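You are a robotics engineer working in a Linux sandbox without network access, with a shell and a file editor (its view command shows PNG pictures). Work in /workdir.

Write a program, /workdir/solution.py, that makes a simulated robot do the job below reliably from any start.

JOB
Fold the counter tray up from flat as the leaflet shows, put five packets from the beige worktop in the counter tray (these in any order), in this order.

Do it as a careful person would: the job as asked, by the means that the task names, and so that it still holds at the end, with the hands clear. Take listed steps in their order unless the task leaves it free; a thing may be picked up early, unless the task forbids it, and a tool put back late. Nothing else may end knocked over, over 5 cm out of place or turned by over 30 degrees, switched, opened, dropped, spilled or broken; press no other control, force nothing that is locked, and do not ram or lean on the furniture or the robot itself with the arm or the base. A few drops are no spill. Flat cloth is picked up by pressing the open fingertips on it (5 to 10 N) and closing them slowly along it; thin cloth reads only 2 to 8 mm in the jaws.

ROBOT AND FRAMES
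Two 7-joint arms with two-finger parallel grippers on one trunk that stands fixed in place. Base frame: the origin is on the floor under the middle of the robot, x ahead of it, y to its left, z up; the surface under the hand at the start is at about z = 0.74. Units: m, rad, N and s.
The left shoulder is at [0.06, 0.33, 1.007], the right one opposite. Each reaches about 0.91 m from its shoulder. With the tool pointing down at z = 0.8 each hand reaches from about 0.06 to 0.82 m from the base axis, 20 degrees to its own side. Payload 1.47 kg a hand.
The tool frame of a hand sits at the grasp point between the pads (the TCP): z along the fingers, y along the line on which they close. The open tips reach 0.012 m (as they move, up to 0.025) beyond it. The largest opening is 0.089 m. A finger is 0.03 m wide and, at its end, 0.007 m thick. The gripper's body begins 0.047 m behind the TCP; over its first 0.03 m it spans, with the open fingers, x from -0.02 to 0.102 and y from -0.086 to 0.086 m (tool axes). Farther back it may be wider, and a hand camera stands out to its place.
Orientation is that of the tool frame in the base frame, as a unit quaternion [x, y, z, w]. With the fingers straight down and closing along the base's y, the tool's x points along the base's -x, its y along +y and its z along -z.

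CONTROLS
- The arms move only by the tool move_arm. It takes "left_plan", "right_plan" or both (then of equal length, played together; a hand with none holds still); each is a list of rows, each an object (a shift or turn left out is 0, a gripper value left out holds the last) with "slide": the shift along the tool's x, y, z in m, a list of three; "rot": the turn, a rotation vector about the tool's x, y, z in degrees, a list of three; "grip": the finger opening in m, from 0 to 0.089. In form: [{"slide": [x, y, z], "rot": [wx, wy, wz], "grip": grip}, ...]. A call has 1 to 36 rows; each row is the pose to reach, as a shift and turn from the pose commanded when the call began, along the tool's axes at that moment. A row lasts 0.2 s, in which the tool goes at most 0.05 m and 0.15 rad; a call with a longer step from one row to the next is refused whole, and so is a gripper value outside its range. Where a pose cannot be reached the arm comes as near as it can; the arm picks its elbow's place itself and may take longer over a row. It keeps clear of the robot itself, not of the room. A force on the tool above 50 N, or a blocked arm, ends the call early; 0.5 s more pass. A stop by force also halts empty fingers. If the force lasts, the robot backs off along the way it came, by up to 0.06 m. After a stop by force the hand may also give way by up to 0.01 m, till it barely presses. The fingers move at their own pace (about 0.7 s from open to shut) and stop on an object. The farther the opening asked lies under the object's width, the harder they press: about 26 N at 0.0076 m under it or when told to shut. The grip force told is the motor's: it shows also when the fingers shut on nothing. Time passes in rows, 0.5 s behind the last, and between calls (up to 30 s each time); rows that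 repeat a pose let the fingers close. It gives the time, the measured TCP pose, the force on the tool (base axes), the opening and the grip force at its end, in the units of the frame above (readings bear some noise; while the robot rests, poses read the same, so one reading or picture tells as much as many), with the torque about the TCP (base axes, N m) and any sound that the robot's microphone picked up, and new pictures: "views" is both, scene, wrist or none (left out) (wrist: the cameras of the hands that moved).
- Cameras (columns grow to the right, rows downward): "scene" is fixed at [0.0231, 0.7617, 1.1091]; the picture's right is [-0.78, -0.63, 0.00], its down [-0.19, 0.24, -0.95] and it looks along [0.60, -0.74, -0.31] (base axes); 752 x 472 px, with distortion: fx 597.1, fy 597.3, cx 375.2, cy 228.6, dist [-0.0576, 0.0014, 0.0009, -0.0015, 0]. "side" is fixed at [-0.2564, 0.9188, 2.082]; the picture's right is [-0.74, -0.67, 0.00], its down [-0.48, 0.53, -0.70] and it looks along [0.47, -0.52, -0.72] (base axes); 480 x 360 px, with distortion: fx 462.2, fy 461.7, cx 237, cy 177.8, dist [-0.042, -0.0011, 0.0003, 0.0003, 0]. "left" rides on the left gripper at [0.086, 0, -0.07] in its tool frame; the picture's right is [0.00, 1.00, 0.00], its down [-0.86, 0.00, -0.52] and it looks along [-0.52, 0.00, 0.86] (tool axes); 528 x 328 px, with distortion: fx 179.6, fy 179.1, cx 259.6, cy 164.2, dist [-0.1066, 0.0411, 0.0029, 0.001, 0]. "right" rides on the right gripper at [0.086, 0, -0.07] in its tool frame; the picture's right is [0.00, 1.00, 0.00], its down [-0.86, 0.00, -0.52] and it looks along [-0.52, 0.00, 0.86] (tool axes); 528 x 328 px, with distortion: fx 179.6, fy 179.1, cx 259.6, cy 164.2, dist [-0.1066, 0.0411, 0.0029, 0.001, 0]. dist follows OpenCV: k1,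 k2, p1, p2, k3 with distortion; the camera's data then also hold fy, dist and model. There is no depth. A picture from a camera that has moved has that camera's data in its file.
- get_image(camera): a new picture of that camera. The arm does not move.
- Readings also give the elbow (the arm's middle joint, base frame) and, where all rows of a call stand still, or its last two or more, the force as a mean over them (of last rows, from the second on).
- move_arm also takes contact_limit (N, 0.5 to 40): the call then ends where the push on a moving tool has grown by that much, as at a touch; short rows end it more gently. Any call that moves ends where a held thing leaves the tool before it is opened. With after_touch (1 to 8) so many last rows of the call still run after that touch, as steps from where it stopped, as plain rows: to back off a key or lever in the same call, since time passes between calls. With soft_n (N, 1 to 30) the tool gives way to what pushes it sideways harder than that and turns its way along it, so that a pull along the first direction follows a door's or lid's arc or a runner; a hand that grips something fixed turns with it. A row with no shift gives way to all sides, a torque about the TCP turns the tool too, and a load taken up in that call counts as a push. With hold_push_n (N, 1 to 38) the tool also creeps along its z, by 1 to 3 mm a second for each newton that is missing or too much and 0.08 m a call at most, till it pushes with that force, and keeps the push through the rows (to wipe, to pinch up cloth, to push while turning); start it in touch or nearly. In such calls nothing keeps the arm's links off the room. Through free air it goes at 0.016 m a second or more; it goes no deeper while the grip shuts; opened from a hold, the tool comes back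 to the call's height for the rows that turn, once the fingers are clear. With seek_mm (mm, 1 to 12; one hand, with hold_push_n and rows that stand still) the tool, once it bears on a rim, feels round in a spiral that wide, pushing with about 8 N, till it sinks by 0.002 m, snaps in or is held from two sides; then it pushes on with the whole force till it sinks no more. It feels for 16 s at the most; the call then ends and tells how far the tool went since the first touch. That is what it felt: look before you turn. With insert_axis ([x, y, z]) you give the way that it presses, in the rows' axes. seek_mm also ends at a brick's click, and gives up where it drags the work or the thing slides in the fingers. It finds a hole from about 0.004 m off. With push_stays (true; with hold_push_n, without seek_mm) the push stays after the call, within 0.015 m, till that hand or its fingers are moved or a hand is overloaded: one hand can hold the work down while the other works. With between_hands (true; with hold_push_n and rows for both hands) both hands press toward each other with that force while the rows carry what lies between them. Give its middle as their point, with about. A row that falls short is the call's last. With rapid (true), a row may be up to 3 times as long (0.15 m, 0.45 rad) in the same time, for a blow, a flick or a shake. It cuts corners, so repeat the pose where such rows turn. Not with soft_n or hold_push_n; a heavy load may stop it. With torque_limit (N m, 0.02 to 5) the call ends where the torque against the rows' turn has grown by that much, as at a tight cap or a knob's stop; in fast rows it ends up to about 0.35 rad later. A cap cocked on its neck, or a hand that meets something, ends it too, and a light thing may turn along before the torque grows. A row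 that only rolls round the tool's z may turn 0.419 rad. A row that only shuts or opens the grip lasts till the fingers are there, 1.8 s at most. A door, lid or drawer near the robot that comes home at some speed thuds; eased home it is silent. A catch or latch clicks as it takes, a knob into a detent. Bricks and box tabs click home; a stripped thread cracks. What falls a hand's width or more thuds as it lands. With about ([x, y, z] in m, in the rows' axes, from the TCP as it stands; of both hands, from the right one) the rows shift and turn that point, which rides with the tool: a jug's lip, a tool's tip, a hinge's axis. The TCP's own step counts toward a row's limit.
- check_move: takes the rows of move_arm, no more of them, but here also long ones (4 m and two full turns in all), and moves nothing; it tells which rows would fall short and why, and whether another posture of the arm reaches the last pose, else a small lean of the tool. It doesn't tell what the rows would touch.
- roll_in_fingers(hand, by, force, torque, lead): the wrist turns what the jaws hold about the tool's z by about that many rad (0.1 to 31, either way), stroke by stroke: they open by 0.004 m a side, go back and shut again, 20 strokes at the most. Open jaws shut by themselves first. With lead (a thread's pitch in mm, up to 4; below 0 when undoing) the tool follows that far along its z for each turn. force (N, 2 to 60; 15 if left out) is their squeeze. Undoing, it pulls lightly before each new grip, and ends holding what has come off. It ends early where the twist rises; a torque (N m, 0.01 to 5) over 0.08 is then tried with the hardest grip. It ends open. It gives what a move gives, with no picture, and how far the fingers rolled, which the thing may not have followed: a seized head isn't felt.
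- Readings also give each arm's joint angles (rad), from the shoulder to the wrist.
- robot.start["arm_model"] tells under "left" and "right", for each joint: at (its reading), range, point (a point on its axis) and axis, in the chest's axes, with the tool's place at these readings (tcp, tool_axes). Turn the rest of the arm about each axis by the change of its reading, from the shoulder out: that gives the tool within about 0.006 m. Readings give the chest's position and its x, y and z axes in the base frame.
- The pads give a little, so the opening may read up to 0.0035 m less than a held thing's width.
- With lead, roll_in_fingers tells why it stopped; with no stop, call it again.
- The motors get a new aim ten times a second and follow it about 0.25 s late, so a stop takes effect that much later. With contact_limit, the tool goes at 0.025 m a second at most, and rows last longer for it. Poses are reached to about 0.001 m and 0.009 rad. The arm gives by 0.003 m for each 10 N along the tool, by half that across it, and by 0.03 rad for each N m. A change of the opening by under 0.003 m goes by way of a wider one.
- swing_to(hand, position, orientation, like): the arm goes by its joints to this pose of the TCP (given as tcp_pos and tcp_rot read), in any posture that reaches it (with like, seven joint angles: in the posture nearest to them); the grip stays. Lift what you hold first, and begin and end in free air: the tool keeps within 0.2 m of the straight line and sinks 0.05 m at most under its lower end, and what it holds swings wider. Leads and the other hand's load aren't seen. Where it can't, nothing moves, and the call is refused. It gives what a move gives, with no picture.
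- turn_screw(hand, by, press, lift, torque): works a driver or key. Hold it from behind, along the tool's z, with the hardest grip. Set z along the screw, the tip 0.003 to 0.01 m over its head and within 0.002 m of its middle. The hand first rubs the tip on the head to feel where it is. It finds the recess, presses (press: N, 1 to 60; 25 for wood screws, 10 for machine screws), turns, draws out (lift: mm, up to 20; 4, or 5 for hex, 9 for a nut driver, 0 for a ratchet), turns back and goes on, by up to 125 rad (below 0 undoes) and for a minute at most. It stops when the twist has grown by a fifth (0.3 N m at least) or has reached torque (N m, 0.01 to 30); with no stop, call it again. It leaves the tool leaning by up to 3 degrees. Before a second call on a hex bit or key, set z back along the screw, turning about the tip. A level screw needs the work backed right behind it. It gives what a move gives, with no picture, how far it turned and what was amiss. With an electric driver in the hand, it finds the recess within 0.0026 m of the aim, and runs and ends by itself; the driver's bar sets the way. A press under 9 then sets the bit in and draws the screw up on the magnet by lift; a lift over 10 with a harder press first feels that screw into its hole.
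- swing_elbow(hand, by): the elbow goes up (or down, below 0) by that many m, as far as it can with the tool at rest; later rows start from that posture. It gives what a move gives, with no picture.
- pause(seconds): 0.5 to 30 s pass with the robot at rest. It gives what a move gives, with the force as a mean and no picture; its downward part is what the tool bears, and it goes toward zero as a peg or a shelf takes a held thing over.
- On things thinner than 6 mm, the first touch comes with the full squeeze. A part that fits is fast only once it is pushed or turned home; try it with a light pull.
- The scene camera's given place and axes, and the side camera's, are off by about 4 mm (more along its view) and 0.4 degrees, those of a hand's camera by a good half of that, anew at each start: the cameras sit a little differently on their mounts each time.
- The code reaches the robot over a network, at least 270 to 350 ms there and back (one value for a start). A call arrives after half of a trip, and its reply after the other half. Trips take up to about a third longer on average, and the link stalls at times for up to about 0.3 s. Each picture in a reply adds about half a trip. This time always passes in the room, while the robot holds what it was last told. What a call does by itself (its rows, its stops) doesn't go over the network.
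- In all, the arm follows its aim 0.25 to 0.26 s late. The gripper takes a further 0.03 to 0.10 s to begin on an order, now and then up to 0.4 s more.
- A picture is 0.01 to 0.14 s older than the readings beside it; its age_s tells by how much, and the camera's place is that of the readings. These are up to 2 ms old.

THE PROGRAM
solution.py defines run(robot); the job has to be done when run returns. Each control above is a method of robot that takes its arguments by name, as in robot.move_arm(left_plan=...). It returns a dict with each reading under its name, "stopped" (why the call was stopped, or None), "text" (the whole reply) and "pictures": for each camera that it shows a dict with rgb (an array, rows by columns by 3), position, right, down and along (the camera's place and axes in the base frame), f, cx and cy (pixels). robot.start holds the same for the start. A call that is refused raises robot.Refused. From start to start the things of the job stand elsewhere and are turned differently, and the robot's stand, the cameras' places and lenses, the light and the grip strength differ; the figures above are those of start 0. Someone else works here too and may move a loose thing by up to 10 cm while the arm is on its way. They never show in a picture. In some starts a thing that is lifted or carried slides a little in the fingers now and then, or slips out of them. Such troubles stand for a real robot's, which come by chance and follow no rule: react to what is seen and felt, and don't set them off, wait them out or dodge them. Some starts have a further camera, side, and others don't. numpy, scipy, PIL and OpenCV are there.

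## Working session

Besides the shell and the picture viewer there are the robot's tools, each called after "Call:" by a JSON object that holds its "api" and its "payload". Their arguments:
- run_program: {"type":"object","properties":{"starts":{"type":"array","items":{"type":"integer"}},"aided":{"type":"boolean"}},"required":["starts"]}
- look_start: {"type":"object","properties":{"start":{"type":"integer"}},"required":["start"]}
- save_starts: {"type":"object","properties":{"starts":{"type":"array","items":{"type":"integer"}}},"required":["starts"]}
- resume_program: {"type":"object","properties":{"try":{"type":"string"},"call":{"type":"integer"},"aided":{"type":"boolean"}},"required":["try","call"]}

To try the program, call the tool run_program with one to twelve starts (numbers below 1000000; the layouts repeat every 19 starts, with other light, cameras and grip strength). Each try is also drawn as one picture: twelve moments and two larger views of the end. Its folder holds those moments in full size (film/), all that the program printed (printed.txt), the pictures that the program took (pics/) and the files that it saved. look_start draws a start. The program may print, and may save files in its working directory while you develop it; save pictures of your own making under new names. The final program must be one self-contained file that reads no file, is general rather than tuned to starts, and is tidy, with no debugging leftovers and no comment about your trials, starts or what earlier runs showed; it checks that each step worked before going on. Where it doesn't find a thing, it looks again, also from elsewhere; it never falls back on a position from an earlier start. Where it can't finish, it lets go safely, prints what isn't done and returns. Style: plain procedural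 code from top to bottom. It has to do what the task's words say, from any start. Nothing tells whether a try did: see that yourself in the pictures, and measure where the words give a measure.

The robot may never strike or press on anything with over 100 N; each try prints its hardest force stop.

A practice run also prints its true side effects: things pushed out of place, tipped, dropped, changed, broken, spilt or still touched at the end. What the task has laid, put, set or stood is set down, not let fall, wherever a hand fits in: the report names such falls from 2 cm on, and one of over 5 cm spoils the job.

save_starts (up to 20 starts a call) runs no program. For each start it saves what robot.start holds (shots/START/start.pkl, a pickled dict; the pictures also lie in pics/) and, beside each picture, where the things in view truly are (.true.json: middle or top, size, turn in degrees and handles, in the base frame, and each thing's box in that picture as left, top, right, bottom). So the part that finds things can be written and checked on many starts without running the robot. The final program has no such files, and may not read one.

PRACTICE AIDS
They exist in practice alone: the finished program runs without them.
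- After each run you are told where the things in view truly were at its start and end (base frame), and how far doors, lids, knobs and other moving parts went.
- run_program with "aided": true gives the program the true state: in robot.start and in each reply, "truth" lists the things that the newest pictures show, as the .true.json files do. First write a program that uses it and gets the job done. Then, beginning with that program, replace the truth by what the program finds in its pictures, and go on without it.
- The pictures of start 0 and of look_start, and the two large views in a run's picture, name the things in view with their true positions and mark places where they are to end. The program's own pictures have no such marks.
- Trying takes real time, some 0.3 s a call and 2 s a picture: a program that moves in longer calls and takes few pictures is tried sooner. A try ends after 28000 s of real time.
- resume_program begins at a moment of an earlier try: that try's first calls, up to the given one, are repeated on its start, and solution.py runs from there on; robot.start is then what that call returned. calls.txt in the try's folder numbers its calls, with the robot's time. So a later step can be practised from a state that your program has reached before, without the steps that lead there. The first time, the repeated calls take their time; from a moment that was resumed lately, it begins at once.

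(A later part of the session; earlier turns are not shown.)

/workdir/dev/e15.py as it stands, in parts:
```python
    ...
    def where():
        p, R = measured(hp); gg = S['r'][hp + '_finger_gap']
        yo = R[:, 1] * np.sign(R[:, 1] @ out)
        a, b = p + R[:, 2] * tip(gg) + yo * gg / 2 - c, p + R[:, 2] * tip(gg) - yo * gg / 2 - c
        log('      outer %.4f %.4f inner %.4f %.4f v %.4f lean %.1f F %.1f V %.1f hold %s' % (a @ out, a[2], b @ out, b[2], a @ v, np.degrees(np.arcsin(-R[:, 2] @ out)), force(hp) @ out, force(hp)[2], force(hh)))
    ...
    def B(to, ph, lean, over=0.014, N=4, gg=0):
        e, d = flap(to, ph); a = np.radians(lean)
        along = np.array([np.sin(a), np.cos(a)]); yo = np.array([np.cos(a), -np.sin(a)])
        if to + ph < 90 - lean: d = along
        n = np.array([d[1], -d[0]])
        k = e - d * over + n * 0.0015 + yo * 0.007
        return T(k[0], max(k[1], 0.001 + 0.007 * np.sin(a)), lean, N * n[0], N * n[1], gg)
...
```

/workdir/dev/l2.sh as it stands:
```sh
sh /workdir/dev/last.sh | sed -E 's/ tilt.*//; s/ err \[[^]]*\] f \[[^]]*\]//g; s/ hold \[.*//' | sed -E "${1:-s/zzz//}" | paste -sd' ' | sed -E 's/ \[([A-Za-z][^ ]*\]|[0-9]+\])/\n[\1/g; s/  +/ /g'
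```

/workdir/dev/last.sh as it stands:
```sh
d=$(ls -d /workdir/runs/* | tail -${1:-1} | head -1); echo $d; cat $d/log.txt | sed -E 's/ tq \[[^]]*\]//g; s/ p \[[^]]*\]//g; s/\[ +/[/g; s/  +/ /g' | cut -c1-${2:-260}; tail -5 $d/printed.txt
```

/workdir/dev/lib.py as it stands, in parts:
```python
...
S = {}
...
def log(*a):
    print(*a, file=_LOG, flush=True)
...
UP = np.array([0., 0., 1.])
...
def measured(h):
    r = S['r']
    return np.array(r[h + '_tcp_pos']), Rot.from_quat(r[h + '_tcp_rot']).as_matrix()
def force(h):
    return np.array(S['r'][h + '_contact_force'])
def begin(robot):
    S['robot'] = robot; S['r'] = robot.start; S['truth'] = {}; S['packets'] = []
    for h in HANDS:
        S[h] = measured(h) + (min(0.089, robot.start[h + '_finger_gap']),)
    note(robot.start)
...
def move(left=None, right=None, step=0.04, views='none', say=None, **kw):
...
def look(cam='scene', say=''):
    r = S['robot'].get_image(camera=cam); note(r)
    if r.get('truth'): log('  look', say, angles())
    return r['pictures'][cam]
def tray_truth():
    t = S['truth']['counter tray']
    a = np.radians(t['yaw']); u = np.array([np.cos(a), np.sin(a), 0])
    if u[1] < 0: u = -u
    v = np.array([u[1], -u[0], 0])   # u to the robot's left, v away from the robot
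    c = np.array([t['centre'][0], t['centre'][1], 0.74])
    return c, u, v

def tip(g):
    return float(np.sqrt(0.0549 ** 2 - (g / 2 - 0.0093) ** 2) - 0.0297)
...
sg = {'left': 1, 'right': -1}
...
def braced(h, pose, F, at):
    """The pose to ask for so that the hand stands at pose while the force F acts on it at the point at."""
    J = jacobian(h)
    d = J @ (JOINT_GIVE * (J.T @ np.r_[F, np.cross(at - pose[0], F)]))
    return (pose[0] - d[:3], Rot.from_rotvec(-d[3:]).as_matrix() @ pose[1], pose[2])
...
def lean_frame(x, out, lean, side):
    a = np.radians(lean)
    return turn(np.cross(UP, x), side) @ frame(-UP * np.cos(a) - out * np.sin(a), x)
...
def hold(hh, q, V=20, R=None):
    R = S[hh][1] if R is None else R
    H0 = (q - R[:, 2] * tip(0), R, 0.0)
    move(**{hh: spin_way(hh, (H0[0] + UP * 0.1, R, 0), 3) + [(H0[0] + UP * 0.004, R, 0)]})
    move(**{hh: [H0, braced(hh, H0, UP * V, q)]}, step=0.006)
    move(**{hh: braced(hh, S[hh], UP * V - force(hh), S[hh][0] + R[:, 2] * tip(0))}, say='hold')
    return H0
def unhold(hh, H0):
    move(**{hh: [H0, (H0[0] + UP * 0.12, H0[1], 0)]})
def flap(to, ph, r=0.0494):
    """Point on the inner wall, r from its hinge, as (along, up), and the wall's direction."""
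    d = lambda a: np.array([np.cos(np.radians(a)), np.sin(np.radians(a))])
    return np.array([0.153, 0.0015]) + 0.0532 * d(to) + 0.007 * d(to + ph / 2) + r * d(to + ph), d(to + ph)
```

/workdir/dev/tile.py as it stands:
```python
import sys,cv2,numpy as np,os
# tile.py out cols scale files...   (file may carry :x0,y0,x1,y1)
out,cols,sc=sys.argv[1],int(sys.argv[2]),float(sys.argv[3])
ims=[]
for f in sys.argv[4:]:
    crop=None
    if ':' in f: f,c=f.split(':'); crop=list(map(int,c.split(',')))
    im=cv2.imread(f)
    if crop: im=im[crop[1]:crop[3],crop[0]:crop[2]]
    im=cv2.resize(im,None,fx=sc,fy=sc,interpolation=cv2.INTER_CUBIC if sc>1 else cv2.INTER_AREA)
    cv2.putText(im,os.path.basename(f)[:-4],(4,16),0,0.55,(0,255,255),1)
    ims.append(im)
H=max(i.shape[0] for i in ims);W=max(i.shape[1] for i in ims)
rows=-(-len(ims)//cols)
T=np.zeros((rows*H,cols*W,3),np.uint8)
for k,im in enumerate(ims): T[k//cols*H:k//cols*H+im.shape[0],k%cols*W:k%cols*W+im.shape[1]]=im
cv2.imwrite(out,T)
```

Call:
{"api": "resume_program", "payload": {"try": "028_start10", "call": 89, "aided": true}}

```text
start 10: the program ran to its end; ended at 307 s after 16 calls; force stops 1, the hardest at 50 N; side effects: counter tray is still touched; picture: runs/029_start10/film.png
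truly, at the start (base frame, m): counter tray middle [0.509, -0.016, 0.741], turned 104.0 degrees; packet middle [0.417, 0.362, 0.76], turned -96.0 degrees; counter tray inside top [0.505, -0.016, 0.743], turned 104.0 degrees; packet middle [0.512, 0.327, 0.76], turned -85.0 degrees; packet middle [0.624, -0.371, 0.76], turned -84.0 degrees; packet middle [0.706, 0.231, 0.76], turned -80.0 degrees; packet middle [0.433, -0.336, 0.76], turned -100.0 degrees; counter tray right inner wall middle [0.453, 0.217, 0.741], turned to 0.0 degrees (shut 90.0, open 0.0); counter tray right wall top middle [0.46, 0.188, 0.741], turned to 0.0 degrees (shut 90.0, open 0.0); counter tray right outer wall middle [0.467, 0.159, 0.741], turned to 0.0 degrees (shut 90.0, open 0.0); counter tray right front ear middle [0.565, 0.187, 0.741], turned to 0.0 degrees (shut 90.0, open 0.0); counter tray left back ear middle [0.453, -0.219, 0.741], turned to 0.0 degrees (shut 90.0, open 0.0); counter tray left outer wall middle [0.551, -0.191, 0.741], turned to 0.0 degrees (shut 90.0, open 0.0); counter tray right back ear middle [0.367, 0.14, 0.741], turned to 0.0 degrees (shut 90.0, open 0.0); counter tray back wall middle [0.409, -0.04, 0.741], turned to 0.0 degrees (shut 90.0, open 0.0); counter tray left wall top middle [0.558, -0.22, 0.741], turned to 0.0 degrees (shut 90.0, open 0.0)
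truly, at the end (base frame, m): counter tray middle [0.492, -0.028, 0.741], turned 105.0 degrees; packet middle [0.417, 0.362, 0.76], turned -96.0 degrees; counter tray inside top [0.489, -0.029, 0.743], turned 105.0 degrees; packet middle [0.512, 0.327, 0.76], turned -85.0 degrees; packet middle [0.624, -0.371, 0.76], turned -84.0 degrees; packet middle [0.706, 0.231, 0.76], turned -80.0 degrees; packet middle [0.433, -0.336, 0.76], turned -100.0 degrees; counter tray left front ear middle [0.577, -0.162, 0.772], turned to 87.8 degrees (shut 90.0, open 0.0); counter tray left back ear middle [0.486, -0.188, 0.773], turned to 85.4 degrees (shut 90.0, open 0.0); counter tray left outer wall middle [0.539, -0.202, 0.742], turned to 0.2 degrees (shut 90.0, open 0.0); counter tray left wall top middle [0.547, -0.231, 0.742], turned to 3.0 degrees (shut 90.0, open 0.0); counter tray right back ear middle [0.406, 0.107, 0.773], turned to 84.2 degrees (shut 90.0, open 0.0); counter tray right front ear middle [0.498, 0.134, 0.772], turned to 81.8 degrees (shut 90.0, open 0.0); counter tray back wall middle [0.414, -0.049, 0.768], turned to 78.8 degrees (shut 90.0, open 0.0); counter tray front wall middle [0.571, -0.007, 0.768], turned to 80.0 degrees (shut 90.0, open 0.0); counter tray left inner wall middle [0.555, -0.258, 0.749], turned to 11.0 degrees (shut 90.0, open 0.0)
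truly, parts that move: counter tray right inner wall turns from 90 (shut) to 0 (open) degrees: 0 at the start, 0 to 30.5 on the way, 10.5 at the end; counter tray right wall top turns from 90 (shut) to 0 (open) degrees: 0 at the start, -0.2 to 14.8 on the way, -0.2 at the end; counter tray right outer wall turns from 90 (shut) to 0 (open) degrees: 0 at the start, 0 to 0.3 on the way, 0.2 at the end; counter tray right front ear turns from 90 (shut) to 0 (open) degrees: 0 at the start, 0 to 84.8 on the way, 81.8 at the end; counter tray left back ear turns from 90 (shut) to 0 (open) degrees: 0 at the start, 0 to 85.8 on the way, 85.4 at the end; counter tray left outer wall turns from 90 (shut) to 0 (open) degrees: 0 at the start, 0 to 0.3 on the way, 0.2 at the end; counter tray right back ear turns from 90 (shut) to 0 (open) degrees: 0 at the start, 0 to 85 on the way, 84.2 at the end; counter tray back wall turns from 90 (shut) to 0 (open) degrees: 0 at the start, 0 to 79.9 on the way, 78.8 at the end
```

```bash
cd /workdir; sh dev/last.sh 1 330 | sed -E 's/(lbe|lfe|liw|low|lwt)=[-0-9.]+ //g' | head -14; cat dev/e15.py | head -32
```

```text
/workdir/runs/029_start10
 look rbe=84.0 rfe=81.5 riw=11.8 row=0.3 rwt=0.9 tray [0.49, -0.021, 0.741] 106.0 tilt 0
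[hold] t=282.0 r err [8.2 3.3 16. ] f [3.5 2.2 21.4] gap 0.0000/22 
[B20] t=284.4 l err [-0.6 7.2 -8.6] f [0. 0.2 0.1] gap 0.0000/22 stopped in row 8 (right hand): the force on the tool passed its limit at 50 N (the readings are from after the stop) stops so far: 1, the hardest at 50 N
 bw=79.9 fw=81.0 riw=10.5 tray [0.495, -0.032, 0.741] 106.0 tilt 0
 outer 0.2523 0.0341 inner 0.2523 0.0341 v 0.0021 lean 21.5 F 0.2 V 0.1 hold [-0.5 -0.3 0.8]
[B50] t=287.6 l err [1.2 0.1 0.7] f [-0.1 -0.4 0.1] gap 0.0000/22 stops so far: 1, the hardest at 50 N
 rbe=83.8 rfe=81.3 riw=10.5 tray [0.495, -0.032, 0.741] 106.0 tilt 0
 outer 0.1973 0.0818 inner 0.1973 0.0818 v 0.0002 lean 24.8 F -0.4 V 0.1 hold [0.5 -0.3 1.8]
[B88] t=290.2 l err [0.6 -0.4 -0. ] f [1. -0.1 0.3] gap 0.0000/22 stops so far: 1, the hardest at 50 N
 bw=79.9 rbe=83.8 rfe=81.3 tray [0.495, -0.032, 0.741] 106.0 tilt 0
 outer 0.1282 0.0792 inner 0.1282 0.0792 v -0.0009 lean 9.9 F -0.4 V 0.3 hold [-0.7 -0.9 1. ]
[B90/92] t=291.9 l err [-0. -0.2 0.2] f [0.2 -0.5 0.2] gap 0.0000/22 stops so far: 1, the hardest at 50 N
 bw=79.9 rbe=83.8 rfe=81.3 tray [0.495, -0.032, 0.741] 106.0 tilt 0

def lift_end(hp, hh):
    c, u, v = tray_truth(); out = u * sg[hp]
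    g = 0.06; dz = 0; dr = 0
    def P(r, z, lean, gg=g, F=0, V=0):
        q = c + out * (r + dr - F * 0.00013) + UP * (z + dz)
        return braced(hp, pad_pose(q, out, lean, gg, v), out * F + UP * V, q)
    def where():
        p, R = measured(hp); gg = S['r'][hp + '_finger_gap']
        yo = R[:, 1] * np.sign(R[:, 1] @ out)
        a, b = p + R[:, 2] * tip(gg) + yo * gg / 2 - c, p + R[:, 2] * tip(gg) - yo * gg / 2 - c
        log('      outer %.4f %.4f inner %.4f %.4f v %.4f lean %.1f F %.1f V %.1f hold %s' % (a @ out, a[2], b @ out, b[2], a @ v, np.degrees(np.arcsin(-R[:, 2] @ out)), force(hp) @ out, force(hp)[2], force(hh)))
    def T(r, z, lean, F=0, V=0, gg=0):
        "inner finger: its pad-side tip edge at r, z"
        q = c + out * r + UP * (z + dz)
        R = lean_frame(v, out, lean, 0); yo = R[:, 1] * np.sign(R[:, 1] @ out)
        return braced(hp, (q + yo * gg / 2 - R[:, 2] * tip(gg), R, gg), out * F + UP * V, q)
    def B(to, ph, lean, over=0.014, N=4, gg=0):
        e, d = flap(to, ph); a = np.radians(lean)
        along = np.array([np.sin(a), np.cos(a)]); yo = np.array([np.cos(a), -np.sin(a)])
        if to + ph < 90 - lean: d = along
        n = np.array([d[1], -d[0]])
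        k = e - d * over + n * 0.0015 + yo * 0.007
        return T(k[0], max(k[1], 0.001 + 0.007 * np.sin(a)), lean, N * n[0], N * n[1], gg)
    move(**{hp: [T(0.28, 0.08, 8), T(0.276, 0.002, 8)]})
    H0 = hold(hh, c - out * 0.1 + UP * 0.003, 25, lean_frame(-out, v, 0, 5))
    move(**{hp: [B(2, 16, 10), B(10, 22, 18), B(20, 26, 25)]}, say='B20', views='scene', step=0.008); where()
    move(**{hp: [B(30, 30, 25), B(40, 34, 25), B(50, 38, 25)]}, say='B50', views='scene', step=0.008); where()
    move(**{hp: [B(60, 43, 20), B(70, 48, 20), B(80, 54, 15), B(88, 60, 10)]}, say='B88', views='both', step=0.012); where()
    move(**{hp: [B(90, 75, 5), B(90, 92, 0)]}, say='B90/92', views='both'); where()
    move(**{hp: [B(90, 92, -3, gg=x) for x in np.linspace(0.006, 0.054, 9)]}, say='open', views='both'); where()
    def Z(d, h, back=0.0):
```

View /workdir/runs/029_start10/film.png

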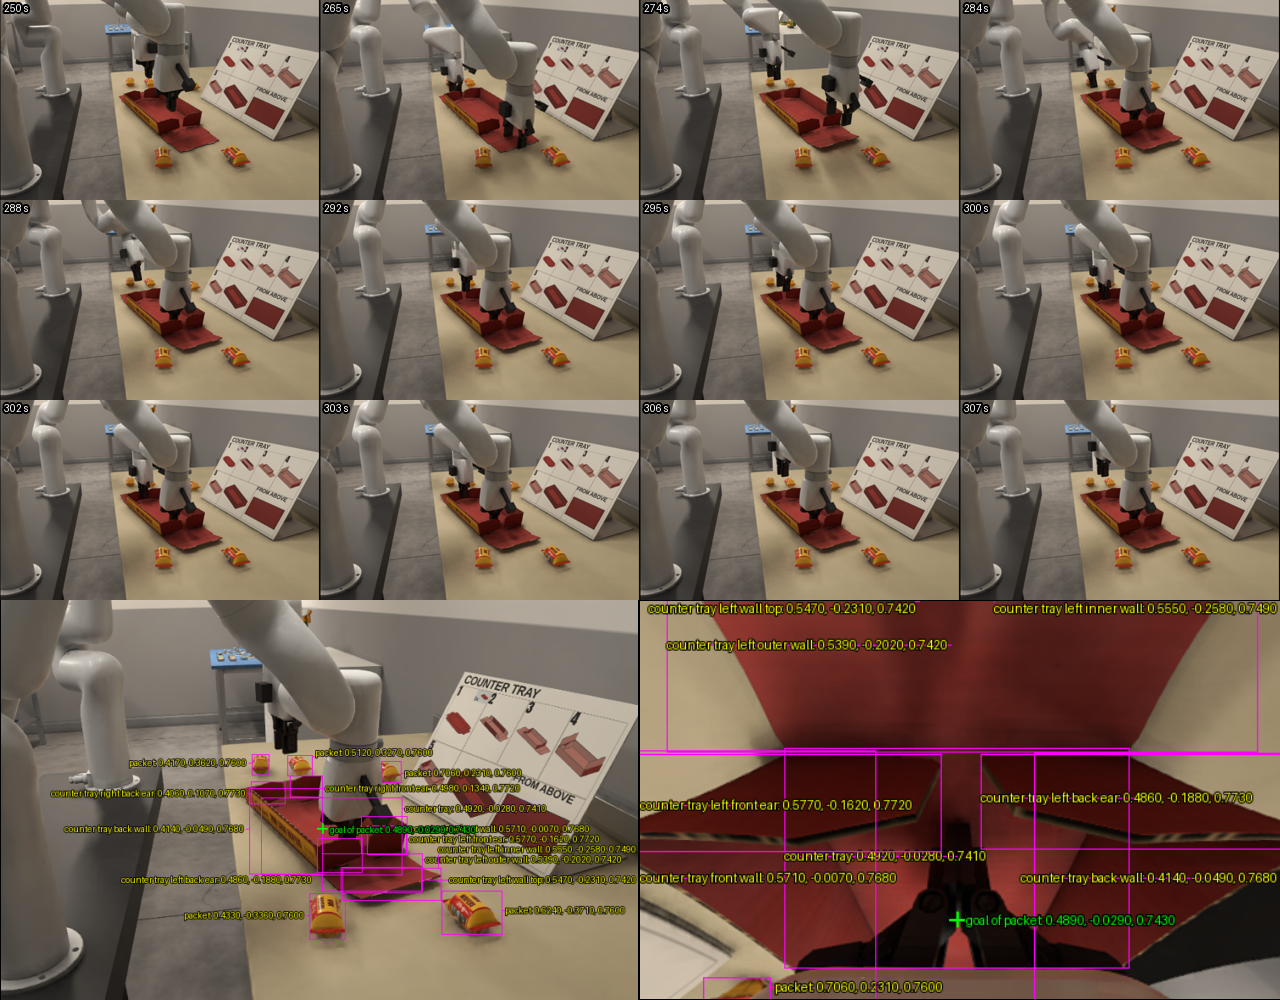

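```bash
cd /workdir; python3 - <<'EOF'
s=open('dev/lib.py').read()
a=s.index("    move(**{hh: [H0, braced(hh, H0, UP * V, q)]}, step=0.006)"); b=s.index("def unhold")
s=s[:a]+"""    move(**{hh: [H0] * 8}, hold_push_n=V, push_stays=True, say='hold')
    return H0
"""+s[b:]
open('dev/lib.py','w').write(s)
s=open('dev/e15.py').read()
s=s.replace("""    move(**{hp: [B(2, 16, 10), B(10, 22, 18), B(20, 26, 25)]}, say='B20', views='scene', step=0.008); where()
""","""    move(**{hp: [B(0, 16, 10, N=8), B(2, 24, 18, N=8)]}, say='B2', views='scene', step=0.004); where()
    move(**{hp: [B(10, 28, 22, N=6), B(20, 30, 25)]}, say='B20', views='scene', step=0.006); where()
""").replace("B(30, 30, 25), B(40, 34, 25), B(50, 38, 25)","B(30, 33, 25), B(40, 36, 25), B(50, 39, 25)")
open('dev/e15.py','w').write(s)
EOF
cat dev/lib.py dev/e15.py > solution.py
```

```text
(no output)
```

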